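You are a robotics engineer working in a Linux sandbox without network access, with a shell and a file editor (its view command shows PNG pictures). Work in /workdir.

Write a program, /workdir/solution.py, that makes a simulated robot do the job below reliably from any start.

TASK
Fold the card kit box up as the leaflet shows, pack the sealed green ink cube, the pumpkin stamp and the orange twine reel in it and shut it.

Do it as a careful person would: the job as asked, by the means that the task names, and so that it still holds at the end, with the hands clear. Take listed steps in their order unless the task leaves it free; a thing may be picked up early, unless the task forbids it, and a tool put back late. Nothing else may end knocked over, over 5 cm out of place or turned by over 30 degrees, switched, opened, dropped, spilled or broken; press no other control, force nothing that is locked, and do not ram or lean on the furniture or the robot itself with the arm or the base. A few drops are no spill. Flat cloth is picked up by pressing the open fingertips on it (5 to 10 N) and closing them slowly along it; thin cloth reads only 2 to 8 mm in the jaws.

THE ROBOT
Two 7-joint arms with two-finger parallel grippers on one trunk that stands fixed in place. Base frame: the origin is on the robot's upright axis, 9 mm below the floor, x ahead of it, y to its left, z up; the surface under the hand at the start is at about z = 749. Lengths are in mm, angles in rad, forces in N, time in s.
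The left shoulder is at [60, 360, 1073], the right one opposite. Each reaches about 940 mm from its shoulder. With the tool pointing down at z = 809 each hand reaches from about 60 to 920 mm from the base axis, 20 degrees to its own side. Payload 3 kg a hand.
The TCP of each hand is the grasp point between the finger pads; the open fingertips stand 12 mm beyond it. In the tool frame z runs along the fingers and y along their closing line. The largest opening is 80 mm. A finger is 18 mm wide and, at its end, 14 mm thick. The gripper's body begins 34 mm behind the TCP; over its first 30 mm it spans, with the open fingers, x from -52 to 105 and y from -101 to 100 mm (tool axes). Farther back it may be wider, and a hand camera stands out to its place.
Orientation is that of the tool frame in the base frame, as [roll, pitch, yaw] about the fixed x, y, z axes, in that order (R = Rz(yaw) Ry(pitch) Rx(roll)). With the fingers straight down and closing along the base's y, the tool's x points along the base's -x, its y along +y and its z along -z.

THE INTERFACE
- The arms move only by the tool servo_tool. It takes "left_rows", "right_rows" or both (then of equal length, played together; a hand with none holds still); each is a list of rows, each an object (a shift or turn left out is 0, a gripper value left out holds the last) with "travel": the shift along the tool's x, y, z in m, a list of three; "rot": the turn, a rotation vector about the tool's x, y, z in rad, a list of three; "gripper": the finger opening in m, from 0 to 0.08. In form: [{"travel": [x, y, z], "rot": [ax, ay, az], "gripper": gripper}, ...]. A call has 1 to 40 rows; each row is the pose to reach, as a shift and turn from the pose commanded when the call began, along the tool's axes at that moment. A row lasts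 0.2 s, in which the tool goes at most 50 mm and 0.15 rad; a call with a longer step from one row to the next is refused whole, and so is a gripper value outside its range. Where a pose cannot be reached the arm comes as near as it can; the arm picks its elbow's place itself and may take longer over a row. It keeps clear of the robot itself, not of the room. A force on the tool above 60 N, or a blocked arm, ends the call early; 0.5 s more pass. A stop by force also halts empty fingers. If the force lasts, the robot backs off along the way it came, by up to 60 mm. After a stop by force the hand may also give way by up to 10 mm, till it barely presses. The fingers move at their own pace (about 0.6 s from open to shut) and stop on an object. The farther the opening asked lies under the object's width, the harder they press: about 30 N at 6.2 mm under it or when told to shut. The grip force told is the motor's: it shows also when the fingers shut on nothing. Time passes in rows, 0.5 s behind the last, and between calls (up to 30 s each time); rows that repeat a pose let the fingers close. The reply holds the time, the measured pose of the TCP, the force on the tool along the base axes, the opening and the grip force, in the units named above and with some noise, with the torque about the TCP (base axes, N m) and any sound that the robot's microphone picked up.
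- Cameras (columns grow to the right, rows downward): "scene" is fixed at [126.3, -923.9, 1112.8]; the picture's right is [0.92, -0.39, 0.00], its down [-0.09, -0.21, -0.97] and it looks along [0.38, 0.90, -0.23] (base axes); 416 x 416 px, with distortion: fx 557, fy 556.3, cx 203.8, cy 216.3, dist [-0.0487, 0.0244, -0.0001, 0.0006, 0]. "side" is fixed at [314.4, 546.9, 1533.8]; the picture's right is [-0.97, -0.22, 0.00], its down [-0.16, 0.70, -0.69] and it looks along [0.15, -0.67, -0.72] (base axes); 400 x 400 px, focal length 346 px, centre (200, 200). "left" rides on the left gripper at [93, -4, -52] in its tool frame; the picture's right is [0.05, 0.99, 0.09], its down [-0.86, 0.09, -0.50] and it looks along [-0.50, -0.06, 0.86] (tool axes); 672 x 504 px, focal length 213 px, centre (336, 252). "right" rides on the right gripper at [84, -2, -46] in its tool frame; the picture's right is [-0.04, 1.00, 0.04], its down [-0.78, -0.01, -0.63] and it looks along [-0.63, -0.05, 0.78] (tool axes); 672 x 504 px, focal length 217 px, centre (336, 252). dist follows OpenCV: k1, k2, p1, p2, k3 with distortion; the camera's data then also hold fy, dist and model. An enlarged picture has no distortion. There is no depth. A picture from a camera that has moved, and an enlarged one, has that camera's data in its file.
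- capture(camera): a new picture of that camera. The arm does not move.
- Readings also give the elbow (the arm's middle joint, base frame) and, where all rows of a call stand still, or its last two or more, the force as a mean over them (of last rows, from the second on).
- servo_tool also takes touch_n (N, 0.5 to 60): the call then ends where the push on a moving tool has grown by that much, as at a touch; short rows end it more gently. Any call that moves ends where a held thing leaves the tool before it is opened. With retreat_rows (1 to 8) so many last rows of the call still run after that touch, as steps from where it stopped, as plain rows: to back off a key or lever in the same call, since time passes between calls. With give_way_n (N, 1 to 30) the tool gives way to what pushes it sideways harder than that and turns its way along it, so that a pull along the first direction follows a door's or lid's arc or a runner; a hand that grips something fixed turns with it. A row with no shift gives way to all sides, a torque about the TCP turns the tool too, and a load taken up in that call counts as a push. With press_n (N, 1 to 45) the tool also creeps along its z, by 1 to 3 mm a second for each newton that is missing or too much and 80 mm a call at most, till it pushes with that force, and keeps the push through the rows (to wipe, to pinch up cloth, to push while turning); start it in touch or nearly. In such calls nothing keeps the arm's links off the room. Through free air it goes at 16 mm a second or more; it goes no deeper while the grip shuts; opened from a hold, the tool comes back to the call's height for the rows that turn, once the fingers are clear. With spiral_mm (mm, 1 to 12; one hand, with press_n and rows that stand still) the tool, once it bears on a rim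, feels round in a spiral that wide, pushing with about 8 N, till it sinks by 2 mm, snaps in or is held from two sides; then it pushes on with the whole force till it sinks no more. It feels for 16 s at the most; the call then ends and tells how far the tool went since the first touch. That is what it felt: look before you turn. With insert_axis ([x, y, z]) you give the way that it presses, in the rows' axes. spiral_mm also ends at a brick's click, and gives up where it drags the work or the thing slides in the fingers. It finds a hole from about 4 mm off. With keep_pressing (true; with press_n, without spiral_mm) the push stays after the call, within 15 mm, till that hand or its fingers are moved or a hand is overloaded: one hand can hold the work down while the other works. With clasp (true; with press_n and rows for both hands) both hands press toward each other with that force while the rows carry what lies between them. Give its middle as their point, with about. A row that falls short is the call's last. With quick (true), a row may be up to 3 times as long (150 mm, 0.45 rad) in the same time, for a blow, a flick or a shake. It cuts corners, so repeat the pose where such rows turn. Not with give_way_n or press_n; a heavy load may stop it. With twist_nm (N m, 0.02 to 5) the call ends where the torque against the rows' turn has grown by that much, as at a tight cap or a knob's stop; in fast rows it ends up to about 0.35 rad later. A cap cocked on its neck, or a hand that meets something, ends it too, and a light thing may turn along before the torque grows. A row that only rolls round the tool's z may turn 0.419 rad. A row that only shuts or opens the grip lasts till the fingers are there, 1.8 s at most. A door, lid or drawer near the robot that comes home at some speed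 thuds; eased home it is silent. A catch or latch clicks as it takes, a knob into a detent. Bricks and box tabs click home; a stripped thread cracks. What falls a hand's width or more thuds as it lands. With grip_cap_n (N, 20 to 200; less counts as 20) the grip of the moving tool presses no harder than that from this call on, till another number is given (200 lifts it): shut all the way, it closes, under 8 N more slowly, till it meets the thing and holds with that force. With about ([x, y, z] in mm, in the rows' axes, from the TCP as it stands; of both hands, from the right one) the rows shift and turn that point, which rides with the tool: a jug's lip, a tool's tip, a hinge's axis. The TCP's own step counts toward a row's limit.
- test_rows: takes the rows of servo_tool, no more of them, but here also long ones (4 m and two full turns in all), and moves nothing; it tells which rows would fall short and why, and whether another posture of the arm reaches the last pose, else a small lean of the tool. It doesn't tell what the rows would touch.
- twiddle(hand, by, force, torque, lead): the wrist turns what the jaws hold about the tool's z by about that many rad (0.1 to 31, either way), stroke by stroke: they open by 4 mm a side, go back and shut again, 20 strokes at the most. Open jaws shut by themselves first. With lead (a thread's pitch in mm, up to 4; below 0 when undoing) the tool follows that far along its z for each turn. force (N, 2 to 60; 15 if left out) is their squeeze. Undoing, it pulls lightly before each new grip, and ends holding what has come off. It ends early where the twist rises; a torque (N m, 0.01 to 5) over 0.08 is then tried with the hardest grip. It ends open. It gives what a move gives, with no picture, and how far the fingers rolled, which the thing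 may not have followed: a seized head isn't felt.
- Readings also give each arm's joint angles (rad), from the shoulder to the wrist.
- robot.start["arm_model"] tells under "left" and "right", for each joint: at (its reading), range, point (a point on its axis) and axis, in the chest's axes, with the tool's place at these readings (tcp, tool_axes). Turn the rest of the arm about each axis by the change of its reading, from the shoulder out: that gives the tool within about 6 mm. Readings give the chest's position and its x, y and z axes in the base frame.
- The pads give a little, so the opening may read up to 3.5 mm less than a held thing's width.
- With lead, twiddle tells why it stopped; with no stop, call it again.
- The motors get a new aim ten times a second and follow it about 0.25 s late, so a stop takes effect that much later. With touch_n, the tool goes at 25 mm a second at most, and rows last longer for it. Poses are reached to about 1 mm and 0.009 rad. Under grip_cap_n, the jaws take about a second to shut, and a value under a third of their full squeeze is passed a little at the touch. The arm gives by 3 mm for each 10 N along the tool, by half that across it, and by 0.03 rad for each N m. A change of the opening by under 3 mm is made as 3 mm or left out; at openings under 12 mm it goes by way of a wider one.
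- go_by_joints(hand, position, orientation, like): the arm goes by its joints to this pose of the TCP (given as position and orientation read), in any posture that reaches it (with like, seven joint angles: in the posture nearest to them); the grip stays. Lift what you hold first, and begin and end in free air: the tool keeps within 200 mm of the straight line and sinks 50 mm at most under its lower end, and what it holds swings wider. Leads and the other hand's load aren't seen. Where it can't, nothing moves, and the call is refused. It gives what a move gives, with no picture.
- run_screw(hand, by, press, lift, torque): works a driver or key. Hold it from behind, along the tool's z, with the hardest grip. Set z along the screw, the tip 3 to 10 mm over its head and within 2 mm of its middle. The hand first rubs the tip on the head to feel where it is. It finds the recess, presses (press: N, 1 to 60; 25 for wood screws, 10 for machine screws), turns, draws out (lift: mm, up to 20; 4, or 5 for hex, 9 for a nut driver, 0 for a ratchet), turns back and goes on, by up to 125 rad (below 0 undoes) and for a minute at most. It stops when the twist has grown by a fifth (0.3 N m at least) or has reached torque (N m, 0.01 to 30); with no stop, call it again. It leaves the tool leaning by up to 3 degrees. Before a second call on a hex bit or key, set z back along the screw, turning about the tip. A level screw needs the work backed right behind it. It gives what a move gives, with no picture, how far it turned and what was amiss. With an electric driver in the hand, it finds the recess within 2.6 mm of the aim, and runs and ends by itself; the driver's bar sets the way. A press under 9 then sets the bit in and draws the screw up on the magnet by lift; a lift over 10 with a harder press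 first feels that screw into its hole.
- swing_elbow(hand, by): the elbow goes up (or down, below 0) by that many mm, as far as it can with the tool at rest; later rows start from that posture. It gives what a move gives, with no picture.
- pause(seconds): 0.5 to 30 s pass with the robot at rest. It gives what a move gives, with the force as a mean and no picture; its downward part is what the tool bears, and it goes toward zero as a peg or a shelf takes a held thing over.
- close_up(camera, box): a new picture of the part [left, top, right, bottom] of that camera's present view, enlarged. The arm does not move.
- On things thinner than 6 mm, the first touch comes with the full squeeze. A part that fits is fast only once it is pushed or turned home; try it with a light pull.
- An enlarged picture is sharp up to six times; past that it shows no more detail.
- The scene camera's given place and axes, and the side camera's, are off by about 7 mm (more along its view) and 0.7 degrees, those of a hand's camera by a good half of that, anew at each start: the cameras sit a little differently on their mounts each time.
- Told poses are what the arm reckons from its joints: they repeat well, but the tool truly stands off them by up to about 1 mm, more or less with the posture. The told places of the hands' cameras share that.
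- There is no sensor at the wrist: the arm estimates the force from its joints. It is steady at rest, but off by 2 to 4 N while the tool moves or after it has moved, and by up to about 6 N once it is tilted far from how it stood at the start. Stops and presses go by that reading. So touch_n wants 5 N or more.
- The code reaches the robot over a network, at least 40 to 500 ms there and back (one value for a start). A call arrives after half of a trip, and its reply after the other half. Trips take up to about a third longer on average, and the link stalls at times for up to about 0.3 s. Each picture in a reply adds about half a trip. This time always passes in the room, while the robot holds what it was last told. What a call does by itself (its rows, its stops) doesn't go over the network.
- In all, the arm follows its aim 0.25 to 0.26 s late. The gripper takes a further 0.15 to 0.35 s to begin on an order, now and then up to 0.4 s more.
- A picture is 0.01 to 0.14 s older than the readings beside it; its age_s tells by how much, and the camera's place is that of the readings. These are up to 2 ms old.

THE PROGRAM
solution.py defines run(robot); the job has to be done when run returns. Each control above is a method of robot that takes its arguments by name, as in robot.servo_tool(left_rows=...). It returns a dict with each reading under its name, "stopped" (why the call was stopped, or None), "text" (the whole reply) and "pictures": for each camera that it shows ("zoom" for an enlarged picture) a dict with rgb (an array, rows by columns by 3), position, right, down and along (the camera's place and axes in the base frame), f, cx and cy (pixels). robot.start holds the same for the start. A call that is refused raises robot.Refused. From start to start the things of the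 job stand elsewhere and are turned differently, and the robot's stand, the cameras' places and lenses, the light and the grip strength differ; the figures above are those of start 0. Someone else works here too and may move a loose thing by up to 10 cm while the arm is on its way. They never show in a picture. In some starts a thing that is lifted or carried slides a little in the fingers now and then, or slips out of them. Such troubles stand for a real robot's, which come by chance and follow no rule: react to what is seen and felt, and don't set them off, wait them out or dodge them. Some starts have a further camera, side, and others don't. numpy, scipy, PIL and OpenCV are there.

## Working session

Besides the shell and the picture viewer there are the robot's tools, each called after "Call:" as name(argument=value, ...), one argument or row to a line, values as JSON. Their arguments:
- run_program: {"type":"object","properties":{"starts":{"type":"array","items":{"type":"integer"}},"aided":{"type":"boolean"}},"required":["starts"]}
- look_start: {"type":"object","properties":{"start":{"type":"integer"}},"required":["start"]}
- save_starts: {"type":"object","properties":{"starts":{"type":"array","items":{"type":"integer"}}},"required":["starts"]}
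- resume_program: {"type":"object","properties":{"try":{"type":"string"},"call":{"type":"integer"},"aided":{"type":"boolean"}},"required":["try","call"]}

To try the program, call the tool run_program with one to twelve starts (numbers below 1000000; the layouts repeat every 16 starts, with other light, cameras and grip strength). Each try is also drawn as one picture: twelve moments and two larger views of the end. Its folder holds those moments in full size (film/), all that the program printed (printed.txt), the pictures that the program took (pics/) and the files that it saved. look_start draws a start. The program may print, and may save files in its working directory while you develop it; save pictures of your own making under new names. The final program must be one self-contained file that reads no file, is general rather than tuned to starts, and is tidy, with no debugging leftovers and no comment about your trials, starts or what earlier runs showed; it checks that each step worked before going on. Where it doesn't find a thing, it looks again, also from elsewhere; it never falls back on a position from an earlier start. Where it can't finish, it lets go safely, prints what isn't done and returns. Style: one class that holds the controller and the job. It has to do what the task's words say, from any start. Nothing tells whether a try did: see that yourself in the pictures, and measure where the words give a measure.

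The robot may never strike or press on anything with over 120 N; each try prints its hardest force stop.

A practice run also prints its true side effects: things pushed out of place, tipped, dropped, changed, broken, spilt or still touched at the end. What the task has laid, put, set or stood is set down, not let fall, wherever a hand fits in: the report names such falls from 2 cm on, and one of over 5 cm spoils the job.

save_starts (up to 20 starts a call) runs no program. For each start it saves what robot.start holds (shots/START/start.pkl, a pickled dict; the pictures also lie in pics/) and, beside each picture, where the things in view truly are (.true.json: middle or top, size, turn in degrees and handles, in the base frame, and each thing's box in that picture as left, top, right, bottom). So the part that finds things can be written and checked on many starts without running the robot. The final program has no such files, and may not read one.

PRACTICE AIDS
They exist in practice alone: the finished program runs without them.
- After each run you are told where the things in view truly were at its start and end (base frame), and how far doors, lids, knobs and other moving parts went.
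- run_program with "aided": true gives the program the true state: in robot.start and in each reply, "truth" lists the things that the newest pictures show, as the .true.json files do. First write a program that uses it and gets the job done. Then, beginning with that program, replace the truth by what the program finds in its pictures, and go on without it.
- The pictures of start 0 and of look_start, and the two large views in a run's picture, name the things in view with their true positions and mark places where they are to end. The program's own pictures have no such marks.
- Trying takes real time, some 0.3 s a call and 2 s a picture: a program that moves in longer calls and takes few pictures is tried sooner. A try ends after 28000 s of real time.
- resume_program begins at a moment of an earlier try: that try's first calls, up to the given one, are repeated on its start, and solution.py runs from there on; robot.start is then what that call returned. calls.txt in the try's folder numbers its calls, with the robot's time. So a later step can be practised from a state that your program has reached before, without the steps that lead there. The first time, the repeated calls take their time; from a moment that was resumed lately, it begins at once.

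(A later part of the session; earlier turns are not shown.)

```bash
cd /workdir; cat src/2vision.py src/3slide.py
```

```text
    # ------------------------------------------------------------------ seeing

    def snap(self, hand):
        """A hand camera's view as two colour maps: 'warm' (table 0, card 1) and 'green'."""
        picture = self.robot.capture(camera=hand)['pictures'][hand]
        view = {key: picture[key] for key in ('position', 'f', 'cx', 'cy')}
        view.update(hand=hand, axes=np.c_[picture['right'], picture['down'], picture['along']])
        rgb = cv2.GaussianBlur(picture['rgb'].astype(np.float32), (0, 0), 0.8)
        if hand not in self.white:
            self.white[hand] = self.table_colour(view, rgb)
        red, green, blue = np.log(rgb / self.white[hand] + 4).transpose(2, 0, 1)
        hands = [self.project(view, part) for owner in END for part in self.hand_parts(owner, hand)]
        hidden = cv2.dilate(self.silhouette(hands, red.shape), np.ones((13, 13))) > 0
        shade = cv2.GaussianBlur(np.log(rgb.mean(2) + 8), (0, 0), 0.9)
        maps = dict(warm=2 * (red - blue), green=3 * (green - red),
                    rough=np.hypot(*np.gradient(shade)))
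        view.update({key: np.where(hidden, np.nan, image).astype(np.float32)
                     for key, image in maps.items()})
        return view

    def table_colour(self, view, rgb):
        """The bare table's colour, the least warm of the common ones before the robot."""
        x, y = GRID.transpose(2, 0, 1)
        seen = self.from_above(view, rgb)[(abs(x - 580) < 160) & (abs(y - 120) < 400)]
        seen = seen[np.isfinite(seen).all(1)]
        warmth = np.log((seen[:, 0] + 1) / (seen[:, 2] + 1))
        colour = seen[abs(warmth - np.percentile(warmth, 25)) < 0.05].mean(0)
        return colour / colour.mean()

    def hand_parts(self, hand, seen_by):
        """Convex blocks round the parts of a hand that may hide something."""
        half = self.state[f'{hand}_finger_gap'] / 2
        parts = [prism(rectangle(-22, 22, -102, 102), -100, -34, 8)]
        for k in SIDE:
            tip = prism(rectangle(-9, 9, k * half, k * (half + 15)), -5, 12)
            parts.append(np.vstack([tip, prism(rectangle(-11, 11, k * half, k * (half + 27)),
                                               -34, -22)]))
        if hand != seen_by:
            parts += [prism(rectangle(-52, 50, -50, 50), -300, -55, 4),
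                      prism(rectangle(-33, 33, -102, 102), -100, -50, 4),
                      prism(rectangle(20, 110, -28, 28), -85, -30, 4)]
        position, axes = self.measured(hand)
        return [part @ axes.T + position for part in parts]

    def project(self, view, points, mount=None):
        """Pixels of base-frame points, allowing for the camera's true seat; NaN behind it."""
        mount = self.mount[view['hand']] if mount is None else mount
        local = (points - view['position']) @ view['axes'] - mount[:3]
        local = local - np.cross(np.radians(mount[3:]), local)
        depth = np.where(local[..., 2:] > 10, local[..., 2:], np.nan)
        return local[..., :2] / depth * view['f'] + (view['cx'], view['cy'])

    @staticmethod
    def sample(image, pixels):
        return cv2.remap(image, np.nan_to_num(pixels, nan=-9).astype(np.float32), None,
                         cv2.INTER_LINEAR, borderValue=(np.nan,) * 3)

    def from_above(self, view, image, height=0):
        """An image laid out on GRID, at a height over the table."""
        level = np.full(GRID.shape[:2], self.origin[2] + height)
        return self.sample(image, self.project(view, np.dstack([GRID, level])))

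    def plan_view(self, views, key, height=0):
        """The mean of the views' maps from above; NaN where none of them sees."""
        maps = np.array([self.from_above(view, view[key], height) for view in views])
        count = np.isfinite(maps).sum(0)
        return np.nansum(maps, 0) / np.where(count, count, np.nan)

    @staticmethod
    def hull(pixels):
        """Indices of the projected points that make up their convex outline."""
        ahead = np.flatnonzero(np.isfinite(pixels[:, 0]))
        if len(ahead) < 3:
            return ahead[:0]
        return ahead[cv2.convexHull(pixels[ahead].astype(np.float32), returnPoints=False).ravel()]

    def silhouette(self, solids, size):
        mask = np.zeros(size, np.uint8)
        for pixels in solids:
            corners = pixels[self.hull(pixels)]
            if len(corners):
                cv2.fillConvexPoly(mask, np.round(corners * 8).astype(np.int32), 1, shift=3)
        return mask

    def match(self, solids, likeness, allowed=True):
        """Search the whole table for a flat shape; gives its (x, y, yaw) and a score up to 1."""
        likeness = np.nan_to_num(likeness).astype(np.float32)
        reach = int(np.abs(np.vstack(solids)).max() * 1.15 / CELL) + 6
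        padded = np.pad(likeness, reach)
        found = []
        for yaw in range(-180, 180, 4):
            inside = self.silhouette([(s @ rz(yaw).T)[:, 1::-1] / CELL + reach for s in solids],
                                     (2 * reach + 1,) * 2)
            ring = cv2.dilate(inside, np.ones((11, 11))) - inside
            stencil = (inside / inside.sum() - ring / ring.sum()).astype(np.float32)
            scores = cv2.matchTemplate(padded, stencil, cv2.TM_CCORR) * allowed
            _, score, _, (j, i) = cv2.minMaxLoc(scores)
            found.append((score, (*GRID[i, j], yaw)))
        score, pose = max(found)
        return vec(*pose), score

    def find_edges(self, image, solids, reach):
        """Look across a silhouette's rim for the step from bright to dark in the image.

        Gives the mixes of the solids' points that lie on the rim, the normals there, the
        distances to the step in pixels, and how much of the rim was in view.
        """
        points = np.vstack(solids)
        starts = np.cumsum([0] + [len(pixels) for pixels in solids])
        hulls = [self.hull(pixels) + start for pixels, start in zip(solids, starts)]
        a, b = np.concatenate(hulls), np.concatenate([np.roll(hull, -1) for hull in hulls])
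        length = np.linalg.norm(points[b] - points[a], axis=1)
        run = np.arange(2, length.sum(), 4)
        edge = np.searchsorted(np.cumsum(length), run)
        a, b, share = a[edge], b[edge], ((np.cumsum(length)[edge] - run) / length[edge])[:, None]
        spots = share * points[a] + (1 - share) * points[b]
        normals = (points[b] - points[a])[:, ::-1] * (1, -1) / length[edge, None]
        keep = (abs(spots / image.shape[::-1] - 0.5) < 0.5).all(1)
        if not keep.any():
            return None
        mask = self.silhouette(solids, image.shape).astype(np.float32)
        beyond = spots[keep, None] + normals[keep, None] * vec(1.6, 3, 5)[:, None]
        keep[keep] = self.sample(mask, beyond).max(1) < 0.4
        if not keep.any():
            return None
        offsets = np.arange(-reach - 2, reach + 2.01, 0.25)
        across = self.sample(image, spots[keep, None] + normals[keep, None] * offsets[:, None])
        visible = np.isfinite(across[:, abs(offsets) <= 3]).all(1)
        step, offsets = np.nan_to_num(across[:, :-16] - across[:, 16:]), offsets[8:-8]
        peak = np.argmax(step * (1 - 0.3 * abs(offsets) / reach), 1)
        height = step[np.arange(len(peak)), peak]
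        weight = np.maximum(step - 0.6 * height[:, None], 1e-9)
        weight *= abs(offsets - offsets[peak, None]) < 3
        good = visible & (height > 0.3) & (abs(offsets[peak]) < reach - 0.5)
        keep[keep] = good
        distance = (weight @ offsets / weight.sum(1))[good]
        return (a[keep], b[keep], share[keep]), normals[keep], distance, visible.sum()

    def fit(self, draw, start, spread, views, images, reaches=(16, 12, 8, 5, 4, 4)):
        """Tune the values for which draw(values, view) matches the outlines in the images.

        Gives the values and the share of the visible outline that lies on a true edge.
        """
        values, spread = vec(*start), vec(*spread)
        quality = 0
        for reach in reaches:
            rows, misses, rim = [np.zeros((0, len(values)))], [np.zeros(0)], 0
            for view, image in zip(views, images):
                solids = draw(values, view)
                edges = self.find_edges(image, solids, reach)
                if edges is None:
                    continue
                (a, b, share), normals, distance, visible = edges
                moves = np.array([np.vstack(draw(values + nudge, view)) - np.vstack(solids)
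                                  for nudge in 0.01 * np.eye(len(values))]) / 0.01
                rows.append(((share * moves[:, a] + (1 - share) * moves[:, b]) * normals).sum(2).T)
                misses.append(distance)
                rim += visible
            rows, misses = np.nan_to_num(np.vstack(rows)), np.concatenate(misses)
            change = np.zeros(len(values))
            for scale in (reach, reach / 2, reach / 4):
                weighted = rows.T * 0.3 / (1 + ((misses - rows @ change) / scale) ** 2)
                change = np.linalg.solve(weighted @ rows + np.diag(spread ** -2),
                                         weighted @ misses + (start - values) / spread ** 2)
            values = values + change
            quality = (abs(misses - rows @ change) < 2.5).sum() / max(rim, 20)
        return values, quality

    def box_solids(self, pose=None, folds=None):
        """The panels' points in the base frame, for a pose (x, y, yaw) and fold angles."""
        x, y, yaw = (*self.origin[:2], self.yaw) if pose is None else pose
        folds = {**self.folds, **(folds or {})}
        frames = {None: (rz(yaw), vec(x, y, self.origin[2]))}
        solids = []
        for name, (parent, hinge, (u, v), points) in PANELS.items():
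            axes, shift = frames[parent]
            turned = axes @ (rx(u * folds[name]) if u else ry(v * folds[name]))
            frames[name] = turned, shift + (axes - turned) @ vec(*hinge, CARD / 2)
            solids.append(points @ turned.T + frames[name][1])
        return solids

    def calibrate(self, views):
        """Find the flat blank and, from views all round it, how the cameras truly sit."""
        def draw(values, view):
            mount = values[3:9] if view['hand'] == LEFT else values[9:]
            return [self.project(view, solid, mount) for solid in self.box_solids(values[:3])]

        start = np.r_[self.origin[:2], self.yaw, self.mount[LEFT], self.mount[RIGHT]]
        values, quality = self.fit(draw, start, [20, 20, 5] + [3, 3, 3, 0.4, 0.4, 0.4] * 2, views,
                                   [np.clip(view['warm'], 0, 1) for view in views])
        if quality > 0.7:
            self.origin[:2], self.yaw = values[:2], values[2]
            self.mount = {LEFT: values[3:9], RIGHT: values[9:]}
        return quality

    def overlap(self, views, pose=None, folds=None):
        """How many more card pixels than others the box would cover in the views."""
        solids = self.box_solids(pose, folds)
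        total = 0
        for view in views:
            warm = view['warm'][::2, ::2]
            mask = self.silhouette([self.project(view, solid) / 2 for solid in solids], warm.shape)
            total += np.nansum(np.clip(warm[mask > 0], 0.3, 0.9) - 0.6) / 0.3
        return total

    def locate(self, expected=None, hands=(LEFT, RIGHT)):
        """Look where the box is, and measure the folds for which an expected angle is given."""
        def draw(values, view):
            solids = self.box_solids(values[:3], dict(zip(loose, values[3:])))
            return [self.project(view, solid) for solid in solids]

        expected = expected or {}
        self.folds.update(expected)
        loose = [name for name in PANELS if self.folds[name] and name not in self.locked]
        views = [self.snap(hand) for hand in hands]
        pose = vec(*self.origin[:2], self.yaw)
        for strides in ((), (48, 48, 24, 24, 24, 12, 12, 12, 6, 6)):
            for stride in strides:
                steps = (np.argwhere(np.ones((3, 3, 3))) - 1) * stride * (1, 1, 0.3)
                pose = max(pose + steps, key=lambda near: self.overlap(views, near))
            for name, angle in expected.items():
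                self.folds[name] = max(range(1, 112, 6), key=lambda a: self.overlap(
                    views, pose, {name: a}) - 0.5 * abs(a - angle))
            values, quality = self.fit(
                draw, np.r_[pose, [self.folds[name] for name in loose]],
                [15, 15, 5] + [4] * len(loose), views, [np.clip(v['warm'], 0, 1) for v in views])
            if quality > 0.65:
                self.origin[:2], self.yaw = values[:2], wrap(values[2])
                self.folds.update(zip(loose, values[3:]))
                return
            self.folds.update(expected)
        raise RuntimeError('the box does not look as it should')

    def search_blank(self, views):
        """Look for the flat blank all over the table."""
        likeness = np.clip(1.5 - 2.5 * abs(self.plan_view(views, 'warm') - 1), 0, 1)
        pose, score = self.match([panel[3] for panel in PANELS.values()], likeness)
        if score > 0.6:
            self.origin[:2], self.yaw = pose[:2], pose[2]
        return score > 0.6

    def search_tray(self, views):
        """Look for the cream tray round the greenest spot, which is the ink cube."""
        green = cv2.blur(np.nan_to_num(self.plan_view(views, 'green', 20)), (7, 7))
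        cube = GRID[np.unravel_index(green.argmax(), green.shape)]
        likeness = np.clip(1.6 - 5 * abs(self.plan_view(views, 'warm', 6) - 0.45), 0, 1)
        pose, score = self.match([TRAY], likeness, np.linalg.norm(GRID - cube, axis=2) < 130)
        if score > 0.35:
            self.tray = pose
        return score > 0.35

    def map_table(self, views):
        """Distance maps to the tray, to tall things (leaflet, wall) and to the table's rim."""
        def cover(solids, margin):
            cells = [(solid[:, :2] - GRID[0, 0])[:, ::-1] / CELL for solid in solids]
            return distance(self.silhouette(cells, GRID.shape[:2]) > 0) <= margin

        def distance(taken):
            return cv2.distanceTransform((~taken).astype(np.uint8), cv2.DIST_L2, 5) * CELL

        tray = [TRAY @ rz(self.tray[2]).T + self.tray]
        rough = np.fmax.reduce([self.from_above(view, view['rough']) for view in views]) > 0.024
        rough &= ~cover(self.box_solids(), 16) & ~cover(tray, 40)
        _, labels, stats, _ = cv2.connectedComponentsWithStats(rough.astype(np.uint8))
        rough &= stats[labels, cv2.CC_STAT_AREA] > 15
        near = GRID[..., 0] < 460
        beyond = np.logical_or.accumulate((rough & near)[::-1])[::-1].astype(np.uint8)
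        beyond = cv2.morphologyEx(beyond, cv2.MORPH_CLOSE, np.ones((1, 75))) > 0
        self.clearance = {'tray': distance(cover(tray, 0)), 'tall': distance(rough & ~near),
                          'rim': distance(beyond)}

    def room(self, kind, spots):
        """Clearance at spots on the table that are given as complex numbers x + iy."""
        cells = np.round((np.stack([spots.real, spots.imag], -1) - GRID[0, 0]) / CELL).astype(int)
        cells = np.clip(cells, 0, np.subtract(GRID.shape[:2], 1))
        return self.clearance[kind][cells[..., 0], cells[..., 1]]

    # ------------------------------------------------------------------ laying out the blank

    def shoulder(self, hand):
        return complex(*self.arm_model[hand]['point'][0][:2])

    def centroid(self):
        return complex(*self.origin[:2]) + CENTROID * np.exp(1j * np.radians(self.yaw))

    def work_place(self):
        """The spot for the box's floor that leaves both hands room and lies in their reach."""
        spots = np.add.outer(np.arange(470, 561, 2), 1j * np.arange(90, 331, 2)).reshape(-1, 1)
        front = np.linspace(-80, 80, 9) - (66j if self.locked else 152j)
        far, near = 100 + 1j * np.arange(-120, 310, 20), -100 + 1j * np.arange(-60, 220, 20)
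        lack = sum(weight * np.maximum(need - self.room(kind, spots + rim).min(1), 0)
                   for kind, rim, need, weight in (('tray', front, 40, 5), ('tall', far, 92, 4),
                                                   ('rim', near, 45, 2)))
        spots = spots.ravel()
        return spots[np.argmin(lack + abs(spots.real - 525) + 0.2 * abs(spots.imag - 130))]

    @staticmethod
    def slid(push, length):
        """The shift of the blank's origin (in its own frame) and its turn (rad) under a push."""
        direction, lever = np.exp(1j * np.radians(push[2])), push[4] or 1e-6
        turn = length * lever / (GYRATION ** 2 + lever ** 2)
        pole = CENTROID + 1j * direction * GYRATION ** 2 / lever
        return pole * (1 - np.exp(1j * turn)), turn

    @staticmethod
    def misplacement(spot, yaw, goal):
        """How far a pose of the blank is from the work place, counted in mm."""
        return np.sqrt((spot - goal).real ** 2 + (0.6 * ((spot - goal).imag - 5)) ** 2
                       + (130 * wrap(yaw, 2 * np.pi)) ** 2)

    def plan_pushes(self, goal):
        """A beam search for few pushes that bring the blank to the goal; gives (push, length)s."""
        corners = np.vstack([panel[3] for panel in PANELS.values()])[:, :2]
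        rim = np.unique(prism(corners[self.hull(corners)], 0, 0, 2) @ (1, 1j, 0))
        lengths = np.round(np.cumsum(np.linspace(3, 12, 40)))
        spot, yaw = np.array([complex(*self.origin[:2])]), np.radians([self.yaw])
        needs = {kind: min(12, self.room(kind, spot + rim * np.exp(1j * yaw)).min() - 2)
                 for kind in ('tray', 'tall')}
        beam, finished = [(0, 0, spot[0], yaw[0], [])], []
        for _ in range(6):
            _, cost, spot, yaw = (np.array([node[i] for node in beam])[:, None] for i in range(4))
            best = {}
            for push in PUSHES:
                shift, turn = self.slid(push, lengths)
                spots, yaws = spot + shift * np.exp(1j * yaw), yaw + turn
                turned = np.exp(1j * yaws)
                outline = spots[..., None] + rim * turned[..., None]
                middle = spots + CENTROID * turned
                hand = spots + turned * (complex(*push[:2]) - 18 * np.exp(1j * np.radians(push[2])))
                across = 1j * turned * np.exp(1j * np.radians(push[2]))
                free = ((abs(turn) < 1.25) & (abs(abs(hand - self.shoulder(LEFT)) - 515) < 245)
                        & (self.room('rim', middle) > 100) & (middle.real > 400)
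                        & (self.room('tall', hand) > 105) & (hand.imag < 560))
                for kind, need in needs.items():
                    free &= self.room(kind, outline).min(2) >= need
                for finger in (hand + k * across * (push[3] / 2 + 7) for k in SIDE):
                    free &= (self.room('tray', finger) > 24) & (self.room('rim', finger) > 0)
                miss = self.misplacement(spots, yaws, goal)
                spent = cost + 3 + lengths / 100
                guide = spent + 0.5 * miss + 0.5 * abs(middle - CENTROID - goal)
                for i, j in np.argwhere(np.logical_and.accumulate(free, 1)):
                    size = 6 if miss[i, j] < 40 else 25
                    key = tuple(np.round(vec(spots[i, j].real, spots[i, j].imag,
                                             130 * yaws[i, j]) / size)), size
                    if key not in best or guide[i, j] < best[key][0]:
                        best[key] = (guide[i, j], spent[i, j], spots[i, j], yaws[i, j],
                                     beam[i][4] + [(push, lengths[j])], miss[i, j])
            beam = sorted(best.values(), key=lambda node: node[0])[:200]
            finished += [(node[1] + max(node[5], 3), node[4]) for node in beam]
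            if not beam or beam[0][5] < 4:
                break
        if not finished:
            raise RuntimeError('there is no room to slide the blank')
        return min(finished, key=lambda plan: plan[0])[1]

    def azimuth(self, hand):
        """Where a hand's camera points, counted on through the range that its wrist can turn."""
        x, y, _ = self.aim[hand][1][:, 0]
        middle = 200 - 80 * END[hand]
        return middle + wrap(np.degrees(np.arctan2(y, x)) - middle)

    def hover(self, hand, spot, height, azimuth, gap=None):
        """Bring an upright hand over a base-frame spot, turning it the way its wrist allows."""
        x, y, z = self.aim[hand][0]
        halfway = (vec(x, y, z - self.origin[2] - 12, self.azimuth(hand))
                   + (spot.real, spot.imag, height, azimuth)) / 2
        self.go(hand, self.over(*halfway, gap),
                self.over(spot.real, spot.imag, height, azimuth, gap), speed=240)

    def survey(self):
        """Find the blank and the tray from high up, and map the free part of the table."""
        views = []
        for x, y in ((400, 230), (520, 300), (600, 160)):
            self.move(**{hand: [self.over(x, y * END[hand], 340, 180, 80)] for hand in END},
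                      speed=240)
            views += [self.snap(hand) for hand in END]
            if self.search_blank(views[-2:]) and self.search_tray(views[-2:]):
                break
        else:
            raise RuntimeError('the blank and the tray were not both found')
        self.hover(RIGHT, 400 - 350j, 280, 270)
        close = []
        for height, azimuth in ((200, 180), (150, 250), (110, 90)):
            self.hover(LEFT, self.centroid(), height, azimuth)
            close.append(self.snap(LEFT))
        self.locate(hands=[LEFT])
        spot = self.centroid()
        self.hover(LEFT, spot, 45, 90, 30)
        if not self.go(LEFT, self.over(spot.real, spot.imag, -40, 90), speed=25, touch_n=7):
            raise RuntimeError('the table was not felt')
        self.go(LEFT, self.shifted(LEFT, dz=-2), speed=30)
        self.origin[2] = self.measured(LEFT)[0][2] - 12 - CARD
        self.hover(LEFT, spot, 100, 90, 80)
        if self.calibrate(close + views[-2:]) < 0.7:
            raise RuntimeError('the views of the blank do not agree')
        self.search_tray(views[-2:])
        self.map_table(views[-2:])

    def push_blank(self, push, length):
        """Push the blank's rim with two fingertips that glide just over the table."""
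        def point(along, height, back=0):
            shift, turn = self.slid(push, along)
            spot = complex(*push[:2]) - (8.75 + back) * np.exp(1j * np.radians(push[2]))
            spot = shift + spot * np.exp(1j * turn)
            return at((spot.real, spot.imag, height), facing(azimuth + np.degrees(turn)), push[3])

        azimuth = push[2]
        shift, turn = self.slid(push, length)
        radial = complex(*self.in_base(point(length / 2, 0))[0][:2]) - self.shoulder(LEFT)
        easy = np.angle(radial, deg=True) + 135 - self.yaw - np.degrees(turn) / 2
        azimuth = easy + wrap(azimuth - easy, 180)
        start = complex(*self.in_base(point(0, 0, 7))[0][:2])
        self.hover(LEFT, start, 50, azimuth + self.yaw, push[3])
        self.go(LEFT, point(0, 8, 7))
        height = self.feel(LEFT, point(0, 0, 7), 2)
        if height < 2:
            height = max(height, -1) + 1.2
            self.go(LEFT, point(0, height, 7), point(0, height),
                    *(point(along, height) for along in np.linspace(0, length, 2 + int(length / 27))
                      [1:]), speed=70)
            self.go(LEFT, point(length, height, 5), point(length, 45, 5))
            self.origin += rz(self.yaw) @ (shift.real, shift.imag, 0)
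            self.yaw += np.degrees(turn)
        else:
            self.go(LEFT, point(0, 45, 7))

    def lay_out(self):
        """Slide the blank to the work place and calibrate both hand cameras on it."""
        self.survey()
        goal = self.work_place()
        for _ in range(16):
            if self.misplacement(complex(*self.origin[:2]), np.radians(self.yaw), goal) < 9:
                break
            self.push_blank(*self.plan_pushes(goal)[0])
            self.hover(LEFT, self.centroid(), 150, np.clip(self.azimuth(LEFT), 40, 230), 80)
            self.aim[LEFT] = self.measured(LEFT)
            self.locate(hands=[LEFT])
        else:
            raise RuntimeError('the blank did not come to its work place')
        views = []
        for hand, v, height, azimuth in ((LEFT, 50, 120, 180), (LEFT, 50, 170, 20),
                                         (LEFT, 235, 150, 90), (RIGHT, 0, 170, 180),
                                         (RIGHT, -10, 110, 360), (RIGHT, -40, 120, 270)):
            spot = complex(*self.origin[:2]) + 1j * v
            self.hover(hand, spot, height, azimuth, 80)
            views.append(self.snap(hand))
        if self.calibrate(views) < 0.7:
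            raise RuntimeError('the views of the blank do not agree')
        self.stand_by()
```

```bash
cd /workdir; cat src/4fold.py src/5pack.py src/6shut.py src/8main.py src/harness.py
```

```text
    # ------------------------------------------------------------------ folding

    def hold_floor(self, hand, newtons):
        """Pin the box's floor to the table near the hand's own end."""
        axes, v = outward(hand, 12), 40 * END[hand]
        self.go(hand, at((0, v, 70), axes, 60))
        self.press(hand, at((0, v, CARD + 1.8), axes), newtons)

    def hold_wall(self, newtons, lean=18):
        """Pin the box to the table with the right hand on top of its front wall."""
        axes = outward(RIGHT, lean)
        self.go(RIGHT, at((0, -68, 75), axes, 70, x=-3))
        self.press(RIGHT, at((0, -68, 44.5), axes, x=-2.5), newtons)

    @staticmethod
    def arc(point, centre, radius, lift, angles):
        return [point(centre + radius * cos(a), lift + radius * sin(a)) for a in angles]

    def pry(self, hand, point, length, newtons=16):
        """Lift a flat panel's edge with a pad's friction, so that it stays a little off the table.

        point(w, z) puts the pad's lower corner w from the crease.  The pad ends low before the
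        raised edge.  Gives how far the crease gave way to the push.
        """
        away = point(length + 8, 0)[0] - point(length + 7, 0)[0]
        self.go(hand, point(length + 7, 60), point(length + 7, 8), speed=240)
        height = self.feel(hand, point(length + 7, 0), 2) + 0.2
        if height > 2.8:
            raise RuntimeError('a finger came down on the card')
        self.go(hand, point(length + 7, height), point(length + 4, height), speed=30)
        unloaded, w, lack = self.force(hand), length, newtons
        for _ in range(3):
            w -= min(5, lack / 2)
            self.go(hand, point(w, height), speed=30)
            lack = newtons - (self.force(hand) - unloaded) @ away
            if lack < 2:
                break
        give = max(w - length + 7, -4)
        self.go(hand, *self.arc(point, give, length - 7, 0, (12, 24, 36, 45)), speed=20, rest=1)
        self.go(hand, point(give + length + 2, 18), point(give + length + 4, 2.5), speed=100)
        return give

    def fold_side(self, k):
        """Fold a side up: the near one with the right hand, the far one with the left."""
        def point(w, z, gap=74):
            return at((k * (76.5 + w), 45 * END[hand], z), ry(4.5 * k) @ outward(hand, 0), gap,
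                      y=gap / 2)

        hand, holder = (LEFT, RIGHT)[::k]
        name = f'{SIDE[k]} side'
        self.hold_floor(holder, 38)
        if self.folds[name] < 15:
            give = self.pry(hand, point, 41.5)
        else:
            give = 0
            self.go(hand, point(48, 60), point(48, 6))
        self.go(hand, *self.arc(point, give, 37, -3, (20, 32, 45, 60)), point(give + 3.5, 29, 50),
                point(give - 12, 27, 50), speed=40, rest=8)
        self.go(hand, point(26, 32, 50), point(28, 70, 50))
        self.release(holder, self.shifted(holder, dz=80))
        self.stand_by({name: 57})
        self.require(name, 45)

    def fold_ears(self, hand):
        """Fold in the two ears at a hand's own end of the box."""
        def point(u, v, z, tilt=0):
            return at((k * u, END[hand] * v, z), ry(-tilt * (k > 0)) @ outward(hand, 10), 0)

        holder, end = (RIGHT, 'back') if hand == LEFT else (LEFT, 'front')
        names = {k: f'{SIDE[k]} {end} ear' for k in SIDE}
        self.hold_floor(holder, 28)
        for k, name in names.items():
            if self.folds[name] < 45:
                self.go(hand, point(120, 92, 75, 12), point(120, 92, 22, 12), speed=240)
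                self.go(hand, point(95, 100, 22, 6), point(70, 97, 25), point(52, 80, 30),
                        point(49, 63.5, 30), speed=80, rest=8)
                self.go(hand, point(40, 100, 35), point(40, 105, 75))
        self.release(holder, self.shifted(holder, dz=80))
        self.stand_by(dict.fromkeys(names.values(), 59))
        for name in names.values():
            self.require(name, 45)

    def hold_far_side(self):
        """With the left hand, hold the far side upright and pin the floor down."""
        def point(u, z):
            position = at((0, 26, z), axes, x=8.75, y=-54)[0]
            position[0] = at((u, 0, 0), axes, y=40, z=-5)[0][0]
            return position, axes, 80

        axes = ry(-6) @ outward(LEFT, 20)
        self.hold_floor(RIGHT, 26)
        self.go(LEFT, point(108, 65), point(108, 14))
        self.go(LEFT, point(77, 12), speed=80)
        self.press(LEFT, point(76.5, CARD), 32)
        self.release(RIGHT, at((0, -55, 75), outward(RIGHT, 12)),
                     at((0, -90, 90), outward(RIGHT, 12)))

    def crease_front_wall(self):
        """Pry the front's rim up, pinch it and lead the front wall upright."""
        def point(w, z, lean=5, gap=60):
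            return at((-25, -107.5 - w, z), facing(180, 270, lean), gap, y=-gap / 2)

        def held(angle, lean, gap=0):
            return at((-25, -66.5 - 41 * cos(angle), 1.5 + 41 * sin(angle)),
                      facing(180, 270, lean), gap, z=42)

        self.travel(RIGHT, point(56, 90))
        self.pry(RIGHT, point, 49.5, 12)
        self.go(RIGHT, point(42, 9), point(35, 18), point(27, 25, 10), point(19, 30, 16),
                *(point(13, 30, 20, gap) for gap in (60, 50, 40, 30, 20, 10)), speed=40)
        self.go(RIGHT, held(2, 20), rest=3, grip_cap_n=20)
        if self.gap(RIGHT) < 1.2:
            raise RuntimeError('the front wall is not between the fingers')
        self.go(RIGHT, *(held(*step) for step in ((15, 20), (30, 20), (45, 20), (60, 17),
                                                  (75, 12), (90, 5), (100, 3))), speed=40, rest=8)
        self.go(RIGHT, held(85, 10, 40), speed=60, rest=2)
        self.go(RIGHT, self.shifted(RIGHT, 0, -30, 35, 80))

    def roll_inner_wall(self):
        """One right finger holds the near side while the other rolls the wall over the ears."""
        def point(u, d, z, turn=0, tilt=24, lean=16):
            axes = rz(turn) @ ry(-tilt) @ outward(RIGHT, lean)
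            position = at((0, d - 66.5, z), axes, y=-40)[0]
            position[0] = at((u, 0, 0), axes, y=40)[0][0]
            return position, axes, 80

        self.go(RIGHT, point(-114, -75, 100), point(-114, -70, 60), speed=150)
        self.go(RIGHT, point(-114, -34, 58, -10), point(-114, -13, 58, -17), speed=60)
        self.go(RIGHT, point(-79, -11, 58, -17), point(-78.5, 0, 60, -12), speed=50)
        self.go(RIGHT, point(-78.5, 14, 61, -4, 24, 14), point(-78, 30, 55, 0, 20, 10),
                point(-78, 40, 46, 0, 14, 7), point(-78, 42, 36, 0, 8, 4), speed=40)

    def lock_inner_wall(self):
        """Straddle the rolled wall, squeeze it flat and push it down till both tabs click."""
        def inner(d, z, turn, tilt=0, gap=80):
            return at((2, d - 66.5, z), rz(turn) @ ry(tilt) @ facing(270), gap, y=-gap / 2)

        def astride(z, gap):
            return at((2, -63, z), facing(360), gap)

        self.clicks = 0
        self.go(RIGHT, inner(42, 36, 0, 10), inner(38, 35, 45, 11), inner(32, 33, 90, 9))
        self.go(RIGHT, inner(30, 25, 90), inner(26, 21, 90, gap=60), inner(22, 20, 90, gap=40),
                speed=60)
        self.go(RIGHT, astride(17, 30), astride(17, 22), speed=30, rest=2)
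        for _ in range(3):
            self.go(RIGHT, astride(17, 28), astride(10, 28), speed=30)
            self.go(RIGHT, astride(10, 0), rest=4, grip_cap_n=200)
            self.go(RIGHT, astride(-7, 0), speed=20, grip_cap_n=20)
            self.go(RIGHT, (self.pose(RIGHT, measured=True)[0], facing(360), 0), speed=60)
            if self.clicks >= 2:
                break
        self.go(RIGHT, self.shifted(RIGHT, gap=40), rest=3)
        self.go(RIGHT, astride(70, 40))
        if self.clicks < 2:
            raise RuntimeError('the tabs did not click into their slots')

    def fold_front(self):
        """Fold the front wall up, roll the inner wall over the ears and lock it."""
        self.hold_far_side()
        if self.folds['front wall'] < 30:
            self.crease_front_wall()
            self.folds.update({'far side': 84, 'far front ear': 78, 'inner wall': 2})
            self.locate({'front wall': 44, 'wall top': 18})
            self.require('front wall', 30)
        self.roll_inner_wall()
        self.release(LEFT, self.shifted(LEFT, 10, 10, 70), self.shifted(LEFT, 0, 130, 110))
        self.lock_inner_wall()
        locked = {'front wall': 90, 'wall top': 80, 'inner wall': 99, 'far side': 88,
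                  'near side': 88, 'far front ear': 90, 'near front ear': 90}
        self.folds.update(locked)
        self.stand_by({'front wall': 90, 'far side': 88, 'near side': 88})
        for name in ('front wall', 'far side', 'near side'):
            self.require(name, 78)
        self.locked = locked
        self.folds.update(locked)

    def carry_box(self):
        """If the box is off its work place, slide it there by its front wall."""
        def astride(z, gap):
            return at((0, -63, z), facing(360), gap)

        goal = self.work_place()
        if self.misplacement(complex(*self.origin[:2]), np.radians(self.yaw), goal) < 9:
            return
        self.go(RIGHT, astride(70, 40), astride(22, 40))
        self.go(RIGHT, astride(22, 0), rest=3, grip_cap_n=20)
        if self.gap(RIGHT) < 6:
            raise RuntimeError('the front wall is not between the fingers')
        self.origin[:2], self.yaw = (goal.real, goal.imag), 0
        self.go(RIGHT, self.shifted(RIGHT, dz=1), astride(23, 0), astride(22, 0), speed=100)
        self.go(RIGHT, astride(22, 40), rest=3)
        self.go(RIGHT, astride(70, 40))
        self.stand_by()

    def tuck_back_ears(self):
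        """Bend the back ears far over, so that they rest square and clear of the back wall."""
        def point(angle):
            return at((k * (75 - 44 * sin(angle)), 63.5 + 44 * cos(angle) + 9 * sin(angle), 24),
                      axes)

        axes = outward(LEFT, 10)
        self.carry_box()
        self.hold_wall(28)
        for k in SIDE:
            self.go(LEFT, at((70 * k, 115, 70), axes, 0), at((70 * k, 115, 24), axes))
            self.go(LEFT, *map(point, (70, 90, 110, 130, 145)), speed=60, rest=5)
            self.go(LEFT, point(110), point(80), at((30 * k, 95, 70), axes))
        self.release(RIGHT)
        self.stand_by({'far back ear': 88, 'near back ear': 88})
        for k in SIDE:
            self.require(f'{SIDE[k]} back ear', 72)

    def crease_back_wall(self):
        """Pry the lid's flap up as a handle, and lead the back wall upright and down again."""
        def point(w, z, gap=74, lean=None):
            if lean is None:
                lean = 4.5 if w > 39 else min(4.5, 5.3 - 0.82 * z)
            return at((0, 230.5 + w, z), facing(180, 90, lean), gap, y=gap / 2)

        def held(angle, gap=0):
            return at((0, give + 66 + 164.5 * cos(angle), 20.5 + 164.5 * sin(angle)), facing(180),
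                      gap)

        self.hold_wall(36)
        self.travel(LEFT, point(42, 90))
        give = self.pry(LEFT, point, 33.5)
        self.go(LEFT, *self.arc(point, give, 30, -3, (15, 30, 45, 60)), point(give + 2, 22),
                speed=40)
        self.go(LEFT, *(point(give + 2, 22, *step) for step in
                        ((60, -11), (45, -8), (30, -5), (20, -2), (10, 0))), speed=60, rest=1)
        self.go(LEFT, held(0), rest=3, grip_cap_n=20)
        if self.gap(LEFT) < 1.2:
            raise RuntimeError('the flap is not between the fingers')
        self.go(LEFT, *map(held, range(10, 91, 10)), speed=150)
        self.go(LEFT, *map(held, range(80, -1, -10)), speed=150)
        self.go(LEFT, held(0, 40), rest=3)
        self.go(LEFT, at((0, 245, 70), facing(180), 50))
        self.release(RIGHT)
        self.stand_by({'back wall': 7, 'flap': 37})
        self.require('flap', 18)

    def fold_flap(self):
        """Bend the flap right over, so that it rests square to the lid."""
        def point(w, z):
            return at((0, 230.5 + w, z), outward(LEFT, 10), 50, x=-8.75)

        self.go(LEFT, point(40, 70), point(40, 9), speed=240)
        self.go(LEFT, point(22, 14), point(3, 21),
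                *self.arc(point, 0, 21, 1, (105, 125, 145, 160, 175)), speed=40, rest=5)
        self.go(LEFT, point(-10, 22), point(23, 35), point(30, 70))

    def fold_wing(self, k):
        """Bend a wing only square: it springs half back and later holds the lid by friction."""
        def point(w, z):
            lean = np.clip(max((z - 20) * 0.5, (18 - w) * 0.8), 0, 15)
            return at((k * (73.5 + w), 202, z), ry(4.5 * k) @ outward(LEFT, lean), 74, y=37 * k)

        if self.folds[f'{SIDE[k]} wing'] < 15:
            give = self.pry(LEFT, point, 31.5)
        else:
            give = 0
            self.go(LEFT, point(38, 60), point(38, 4))
        self.go(LEFT, *self.arc(point, give, 28, -3, (15, 30, 45, 60)), point(give + 3, 21),
                point(give - 2, 21), speed=40, rest=2)
        self.go(LEFT, point(28, 28), point(28, 70))

    def fold_lid_rims(self):
        """Fold the flap and the wings in while the right hand pins the lid to the table."""
        axes = outward(RIGHT, 18)
        self.go(RIGHT, at((0, 128, 75), axes, 60, x=8.75))
        self.press(RIGHT, at((0, 128, CARD), axes, x=8.75), 40)
        if self.folds['flap'] < 75:
            self.fold_flap()
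        for k in SIDE:
            if self.folds[f'{SIDE[k]} wing'] < 32:
                self.fold_wing(k)
        self.go(LEFT, at((0, 240, 100), outward(LEFT, 5)))
        self.release(RIGHT, self.shifted(RIGHT, 0, -10, 90))
        self.stand_by({'back wall': 9, 'flap': 92, 'far wing': 44, 'near wing': 44})
        self.require('flap', 75)
        for k in SIDE:
            self.require(f'{SIDE[k]} wing', 32)

    @staticmethod
    def on_lid(wall, lid, d, lean):
        """The left fingertips on the lid's outside, d from its crease, at the given folds."""
        slope = wall + lid
        off = 1.5 + max(0, 17.5 * sin(slope + lean - 180))
        return at((0, 66 + 41 * cos(wall) + d * cos(slope) + off * sin(slope),
                   1.5 + 41 * sin(wall) + d * sin(slope) - off * cos(slope)),
                  outward(LEFT, lean), 70, x=-8.75)

    def raise_lid(self):
        """Push the lid up from behind till the back wall stands, and let it rest open."""
        def point(angle, radius, lean):
            return at((0, 66 + radius * cos(angle), 1.5 + radius * sin(angle)),
                      outward(LEFT, lean), 70, x=-8.75)

        self.hold_wall(34)
        self.go(LEFT, point(20, 196, 15), point(2, 180, 15))
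        self.go(LEFT, point(2, 166, 15), point(8, 162, 20), point(20, 160, 28), speed=60)
        self.go(LEFT, *(self.on_lid(*step) for step in (
            (22, 18, 105, 40), (40, 30, 80, 42), (60, 35, 55, 40), (80, 35, 40, 35),
            (97, 30, 35, 30))), speed=80, rest=8)
        self.go(LEFT, self.on_lid(60, 25, 45, 40), self.on_lid(30, 20, 70, 42),
                at((0, 200, 90), outward(LEFT, 25)))
< truncated lines 308-393 >
...t and its width."""
        goods = self.find_goods(name)
        turn, span = self.choose_grip(name, goods)
        values = goods[name]
        self.hover(RIGHT, complex(*values[:2]), 55, 260 + wrap(values[2] + turn - 260), 80)
        values, quality = self.fit_good(name, values, (4, 4, 6, 0.1, 0.1, 0.1), [self.snap(RIGHT)])
        if quality < 0.5:
            raise RuntimeError(f'the {name} is no longer where it was seen')
        x, y, azimuth = values[0], values[1], values[2] + turn
        fingers = (rz(-self.tray[2]) @ ((x, y, 0) - self.tray + rz(azimuth) @ (0, k * span / 2 + k * 16, 0))
                   for k in SIDE)
        height = 8 if all((abs(finger[:2]) < (32, 92)).all() for finger in fingers) else 13.5
        self.go(RIGHT, self.over(x, y, values[5] + 8, azimuth, min(span + 18, 80)), rest=2)
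        if self.go(RIGHT, self.over(x, y, height, azimuth), speed=25, touch_n=7):
            raise RuntimeError(f'a finger met something beside the {name}')
        self.go(RIGHT, self.shifted(RIGHT, gap=0), rest=3, grip_cap_n=22)
        if abs(self.gap(RIGHT) - span) > 8:
            raise RuntimeError(f'the {name} is not squarely between the fingers')
        return height - 4, self.gap(RIGHT)

    def pack(self, name):
        """Carry one of the goods low over the wall and set it down on the box's floor."""
        foot, width = self.pick(name)
        u, v, azimuths = PLACES[name]
        azimuth = min(azimuths, key=lambda a: abs(a - self.azimuth(RIGHT)))
        for height in (foot + 50, foot + 62, foot + 70):
            self.go(RIGHT, self.shifted(RIGHT, dz=height + 12 - self.pose(RIGHT)[0][2]), speed=100)
            spot = self.origin + rz(self.yaw) @ (u, v, 0)
            self.hover(RIGHT, complex(*spot[:2]), height, azimuth + self.yaw)
            self.locate()
            if np.linalg.norm(self.pose(RIGHT)[0][:2] - (u, v)) < 6:
                break
        else:
            raise RuntimeError('the box does not stay in its place')
        self.go(RIGHT, at((u, v, foot + CARD + 14), facing(azimuth)), speed=80)
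        landed = self.go(RIGHT, at((u, v, foot - 4), facing(azimuth)), speed=20, touch_n=5)
        height = self.pose(RIGHT, measured=True)[0][2] - 12 - foot - CARD
        if not landed or height > 13 or abs(self.gap(RIGHT) - width) > 6:
            raise RuntimeError(f'the {name} was not set down on the floor of the box')
        self.go(RIGHT, self.shifted(RIGHT, gap=width + 9), rest=3)
        self.packed.add(name)
        self.go(RIGHT, self.shifted(RIGHT, dz=35), self.shifted(RIGHT, 0, -15, 60), speed=100)
        self.stand_by()

    # ------------------------------------------------------------------ shutting

    def lid_opening(self):
        return 180 - self.folds['back wall'] - self.folds['lid']

    def lower_lid(self):
        """Push the lid over with the left palm, squeeze both wings in and lower them in the box."""
        def far(u, opening, lean=0, back=0):
            axes, tilt = ry(lean) @ facing(127), rx(17 - opening)
            tcp = vec(u - (axes @ (8.75, -14, 12))[0], 35, 0)
            tcp[2] = (34 + ((72 if lean else 22, 0, 0) - tcp) @ axes[:, 2]) / axes[2, 2]
            ridge = vec(0, 66 + back - 123.5 * cos(opening), 43.8 + 123.5 * sin(opening))
            return ridge + tilt @ tcp, tilt @ axes, 0

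        def near(u, opening, lean=0):
            return at((-u, 66 - 98 * cos(opening) - 35 * sin(opening),
                       42.5 + 98 * sin(opening) - 35 * cos(opening)),
                      rx(20 - opening) @ facing(180, 180, lean), 20, x=-8.75, y=-24)

        wide, aside = 53, at((-150, -140, 85), facing(215), 20)
        self.carry_box()
        self.hold_wall(25, lean=26)
        self.go(LEFT, (vec(60, 245, 120), facing(127), 0), (vec(116, 235, 90), facing(127), 0))
        self.go(LEFT, (vec(118, 112, 90), facing(127), 0), speed=100)
        self.go(LEFT, far(101, wide), speed=60)
        self.folds.update({'back wall': 47, 'lid': 25})
        self.release(RIGHT, self.shifted(RIGHT, -20, -40, 28, 20), aside, near(150, wide),
                     near(102, wide))
        try:
            self.move([far(85, wide)], [near(85, wide)], speed=30)
            for u in (69, 67, 65):
                self.move([far(u, wide, 21)], [near(u + 1, wide, 8)], speed=20)
                if (self.force(LEFT) - self.force(RIGHT))[0] > 16:
                    break
            for opening in (40, 33, 26):
                self.move([far(u, opening, 21)], [near(u + 1, opening, 8)], speed=25)
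                if (self.force(LEFT) + self.force(RIGHT))[2] > 16:
                    self.move([far(u, wide, 21)], [near(u + 1, wide, 8)], speed=40)
                    raise RuntimeError('a wing came down on a wall')
        except RuntimeError:
            self.move([far(86, wide), far(104, wide)], [near(86, wide), near(104, wide)], speed=40)
            self.go(RIGHT, near(150, wide), aside)
            self.go(LEFT, far(104, wide, back=60), (vec(100, 140, 160), facing(127), 0),
                    (vec(80, 240, 160), facing(127), 0), speed=100)
            raise
        self.move([far(97, 26)], [near(100, 26, 8)], speed=30)
        self.go(LEFT, far(97, 23), speed=20)
        self.move([self.shifted(LEFT, 5, 0, 30), self.shifted(LEFT, 0, 100, 40)],
                  [self.shifted(RIGHT, -10, -30, 10), at((-110, -130, 95), facing(225))])
        self.folds.update({'back wall': 88, 'far wing': 88, 'near wing': 88})
        self.stand_by({'lid': 68, 'far wing': 88, 'near wing': 88})
        if self.lid_opening() > 35:
            raise RuntimeError('the lid sprang open again')

    def tuck_flap(self):
        """Square the box between the hands, guide the flap behind the wall and press the lid."""
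        def back(v, z):
            return at((0, v, z), outward(LEFT, 12), 80, x=-8.75)

        def front(v, z):
            return at((0, v, z), outward(RIGHT, 12), 70, x=-8.75)

        self.move([back(110, 80), back(80, 15)], [front(-95, 70), front(-82, 28)])
        self.move([back(74, 15)], [front(-64, 28)], speed=40)
        self.move([back(72, 15)], [front(-60, 28)], speed=20)
        self.origin += rz(self.yaw) @ (0, 6, 0)
        self.go(RIGHT, front(-72, 28), front(-72, 53), front(-54, 53), speed=60)
        self.go(RIGHT, front(-54, 41), speed=40)
        self.go(LEFT, back(75, 20), back(75, 70), self.on_lid(90, 60, 58, 25))
        for lid in (70, 76, 82):
            self.go(LEFT, self.on_lid(90, lid, 58, 25), speed=20)
            if self.force(LEFT)[2] > 22:
                raise RuntimeError('the flap came down on the front wall')
        self.release(RIGHT, self.shifted(RIGHT, 0, -40, 22))
        self.go(LEFT, self.on_lid(90, 94, 58, 25), speed=20, rest=5)
        self.release(LEFT)
        self.folds.update({'back wall': 90, 'flap': 90})
        self.stand_by({'lid': 90, 'far wing': 88, 'near wing': 88})

    def shut(self):
        if self.lid_opening() > 35:
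            self.lower_lid()
        self.tuck_flap()
        for k in SIDE:
            self.require(f'{SIDE[k]} wing', 70)
        if self.lid_opening() > 4:
            raise RuntimeError('the lid does not lie flush')

    # ------------------------------------------------------------------ the job

    def let_go(self):
        """Set down what is held, open the fingers and lift both hands."""
        for hand in (RIGHT, LEFT):
            self.aim[hand] = self.measured(hand)
            if self.state[f'{hand}_gripper_force'] > 10 and self.gap(hand) < 60:
                if self.gap(hand) > 19:
                    self.go(hand, self.shifted(hand, dz=10 - self.pose(hand)[0][2]), touch_n=6)
                self.go(hand, self.shifted(hand, gap=self.gap(hand) + 18), rest=3)
            self.release(hand)
        self.move(**{hand: [self.shifted(hand, dz=max(110 - self.pose(hand)[0][2], 1))]
                     for hand in END}, speed=80)

    def attempt(self, step, *arguments):
        """Do a step; after a setback let go, look afresh and try again."""
        for setbacks in range(5):
            try:
                if setbacks:
                    self.let_go()
                    if step != self.lay_out:
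                        self.stand_by({name: angle for name, angle in self.folds.items()
                                       if name in CREASES and name not in self.locked})
                step(*arguments)
                return True
            except (RuntimeError, self.robot.Refused) as setback:
                print(f'{step.__name__}: {setback}')
        return False

    def steps(self):
        return [('laying the blank out', self.lay_out),
                ('folding the near side up', self.fold_side, -1),
                ('folding the far side up', self.fold_side, 1),
                ('folding the back ears in', self.fold_ears, LEFT),
                ('folding the front ears in', self.fold_ears, RIGHT),
                ('folding and locking the front wall', self.fold_front),
                ('squaring the back ears', self.tuck_back_ears),
                ('folding the back wall', self.crease_back_wall),
                ('folding the wings and the flap', self.fold_lid_rims),
                ('raising the lid', self.raise_lid),
                *((f'packing the {name}', self.pack, name) for name in (CUBE, STAMP, REEL)),
                ('shutting the box', self.shut)]

    def run(self):
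        steps = self.steps()
        while steps and self.attempt(*steps[0][1:]):
            del steps[0]
        if not steps:
            print('The box is folded, packed and shut.')
            return
        try:
            self.let_go()
        except (RuntimeError, self.robot.Refused) as setback:
            print(f'let_go: {setback}')
        print('Not done: ' + ', '.join(step[0] for step in steps) + '.')


def run(robot):
    KitBoxJob(robot).run()


# ---- development harness
import sys,json,pickle,base64,traceback,time
np.set_printoptions(precision=1,suppress=True,linewidth=250)
SH={'right side':'Rs','left side':'Ls','right front ear':'Rfe','left front ear':'Lfe','right back ear':'Rbe','left back ear':'Lbe','front wall':'fw','wall top':'wt','inner wall':'iw','back wall':'bw','lid':'lid','right lid wing':'Rw','left lid wing':'Lw','lid flap':'fl'}
MINE={k:k.replace('right','far').replace('left','near').replace('lid ','') for k in SH}
class Done(BaseException): pass
class Proxy:
    def __init__(s,r): s.r=r; s.start=r.start; s.Refused=r.Refused; s.n=0; s.T={}; s.last={}; s.f=open('log.txt','w'); s.st={}; s.el=0; s.see(r.start)
    def see(s,r):
        for t in r.get('truth') or []: s.T[t['name']]=t
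        s.fresh={t['name'] for t in r.get('truth') or []}
    def out(s,o): s.f.write(' '.join(o.replace('[ ','[').split()).replace(' ]',']')+'\n'); s.f.flush()
    def ang(s):
        o=[]
        for k,n in SH.items():
            t=s.T.get('card kit box '+k)
            if t and abs(t['now']-s.last.get(n,0))>1.5: o.append(f"{n}={t['now']:.0f}"); s.last[n]=t['now']
        for k in('card kit box','sealed green ink cube','pumpkin stamp','orange twine reel','kit goods tray','kit box leaflet'):
            t=s.T.get(k)
            if t:
                b=np.r_[t['centre'],t['yaw'],t['tilt']]
                if abs(b-s.last.get(k,0)).max()>1.5: o.append(k.split()[-1]+str(b.astype(int))); s.last[k]=b
        return '| '+' '.join(o)
    def __getattr__(s,name):
        def call(**k):
            st=[f for f in traceback.extract_stack()[:-1] if hasattr(KitBoxJob,f.name) and f.name not in('go','move','run','attempt','snap')]
            tag=f'{st[-1].name}:{st[-1].lineno}' if st else '-'
            try: r=getattr(s.r,name)(**k)
            except s.Refused as e: s.out(f'! refused {tag} {e}'); raise
            s.n+=1; s.see(r); j=s.job
            if name=='capture':
                s.st[s.n]=dict(state={a:b for a,b in j.state.items() if a.startswith(('left_','right_'))},job=j.dump(),T=dict(s.T),tag=tag,cam=k['camera'],pos=list(r['pictures'][k['camera']]['position'])); return r
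            old=j.state; j.state=r; o=f'{s.n} {tag}'
            for h in END:
                if h+'_rows' in k or k.get('hand')==h: o+=f" {h[0]}{j.pose(h,1)[0]} F{np.round(j.force(h)).astype(int)} g{j.gap(h)} w{r[h+'_joint angles'][4]:.1f}"
            j.state=old; s.el=max(s.el,r['left_elbow'][1])
            s.out(o+' '+s.ang())
            for l in r['text'].split('\n'):
                if not l.startswith(('stops so','t:','left_','right_','chest','left joints','right joints','truth')) and 'was asked' not in l: s.out('! '+l[:170])
            return r
        return call
class Dev(KitBoxJob):
    def dump(s): return base64.b64encode(pickle.dumps({k:v for k,v in s.__dict__.items() if k not in('robot','state','saved')})).decode()
    def check(s,tag):
        T=s.robot.T; t=T.get('card kit box'); o=f'~ {tag} q{s.q:.2f}'
        o+=f" err{vec(*s.origin[:2],s.yaw)-(*t['centre'][:2],t['yaw'])}"+'?'*('card kit box' not in s.robot.fresh) if t else f' at{s.origin} {s.yaw:.1f}'
        for k,n in SH.items():
            t=T.get('card kit box '+k); a=s.folds[MINE[k]]
            if t and abs(a-t['now'])>5: o+=f" {n}={a:.0f}/{t['now']:.0f}"+'?'*(t['name'] not in s.robot.fresh)
            elif not t and a and MINE[k] not in s.locked: o+=f' {n}={a:.0f}'
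        s.robot.out(o)
    def fit(s,*a,**k): r=super().fit(*a,**k); s.q=r[1]; return r
    def locate(s,*a,**k):
        try: super().locate(*a,**k)
        finally: s.check('locate')
    def calibrate(s,v): q=super().calibrate(v); s.check(f'calib z{s.origin[2]:.1f} {s.mount[LEFT]} {s.mount[RIGHT]}'); return q
    def plan_pushes(s,g): p=super().plan_pushes(g); s.robot.out(f'~ plan {g} {[(a[0],a[1],a[4],int(b)) for a,b in p]}'); return p
    def search_goods(s,v):
        g=super().search_goods(v)
        for n,x in g.items():
            t=[t for k,t in s.robot.T.items() if k.endswith(n)]
            s.robot.out(f"~ {n} {x-np.r_[t[0]['centre'][:2],t[0]['yaw'],t[0]['size'][:2],t[0]['foot_top_z'][1]-s.origin[2]] if t else x}")
        return g
    def steps(s): return super().steps()[FIRST:]
    def attempt(s,step,*a):
        i=[x[1:] for x in KitBoxJob.steps(s)].index((step,*a)); s.saved[i]=(s.robot.n,s.dump(),dict(s.robot.T))
        s.robot.out(f"# {i} {step.__name__}{a} call {s.robot.n} t{s.state['t']:.0f} elbow{s.robot.el:.0f}"); s.robot.el=0
        if i>LAST: raise Done
        s.fails=0; return super().attempt(step,*a)
def run(robot):
    global print
    p=Proxy(robot); p.job=j=Dev(p); j.saved={}; real=print
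    def print(x):
        p.out('! '+x); real(x); j.fails+=1
        if j.fails>FAILS:
            for c in('scene','left','right'): p.capture(camera=c)
            raise Done
    if RESUME: p.n=RESUME[0]; j.__dict__.update(pickle.loads(base64.b64decode(RESUME[1]))); p.T={**RESUME[2],**p.T}
    try: j.run()
    except Done: pass
    finally: p.out(f"# end t{j.state['t']:.0f} elbow{p.el:.0f}"); json.dump(dict(steps=j.saved,pics=p.st),open('states.json','w'))
```

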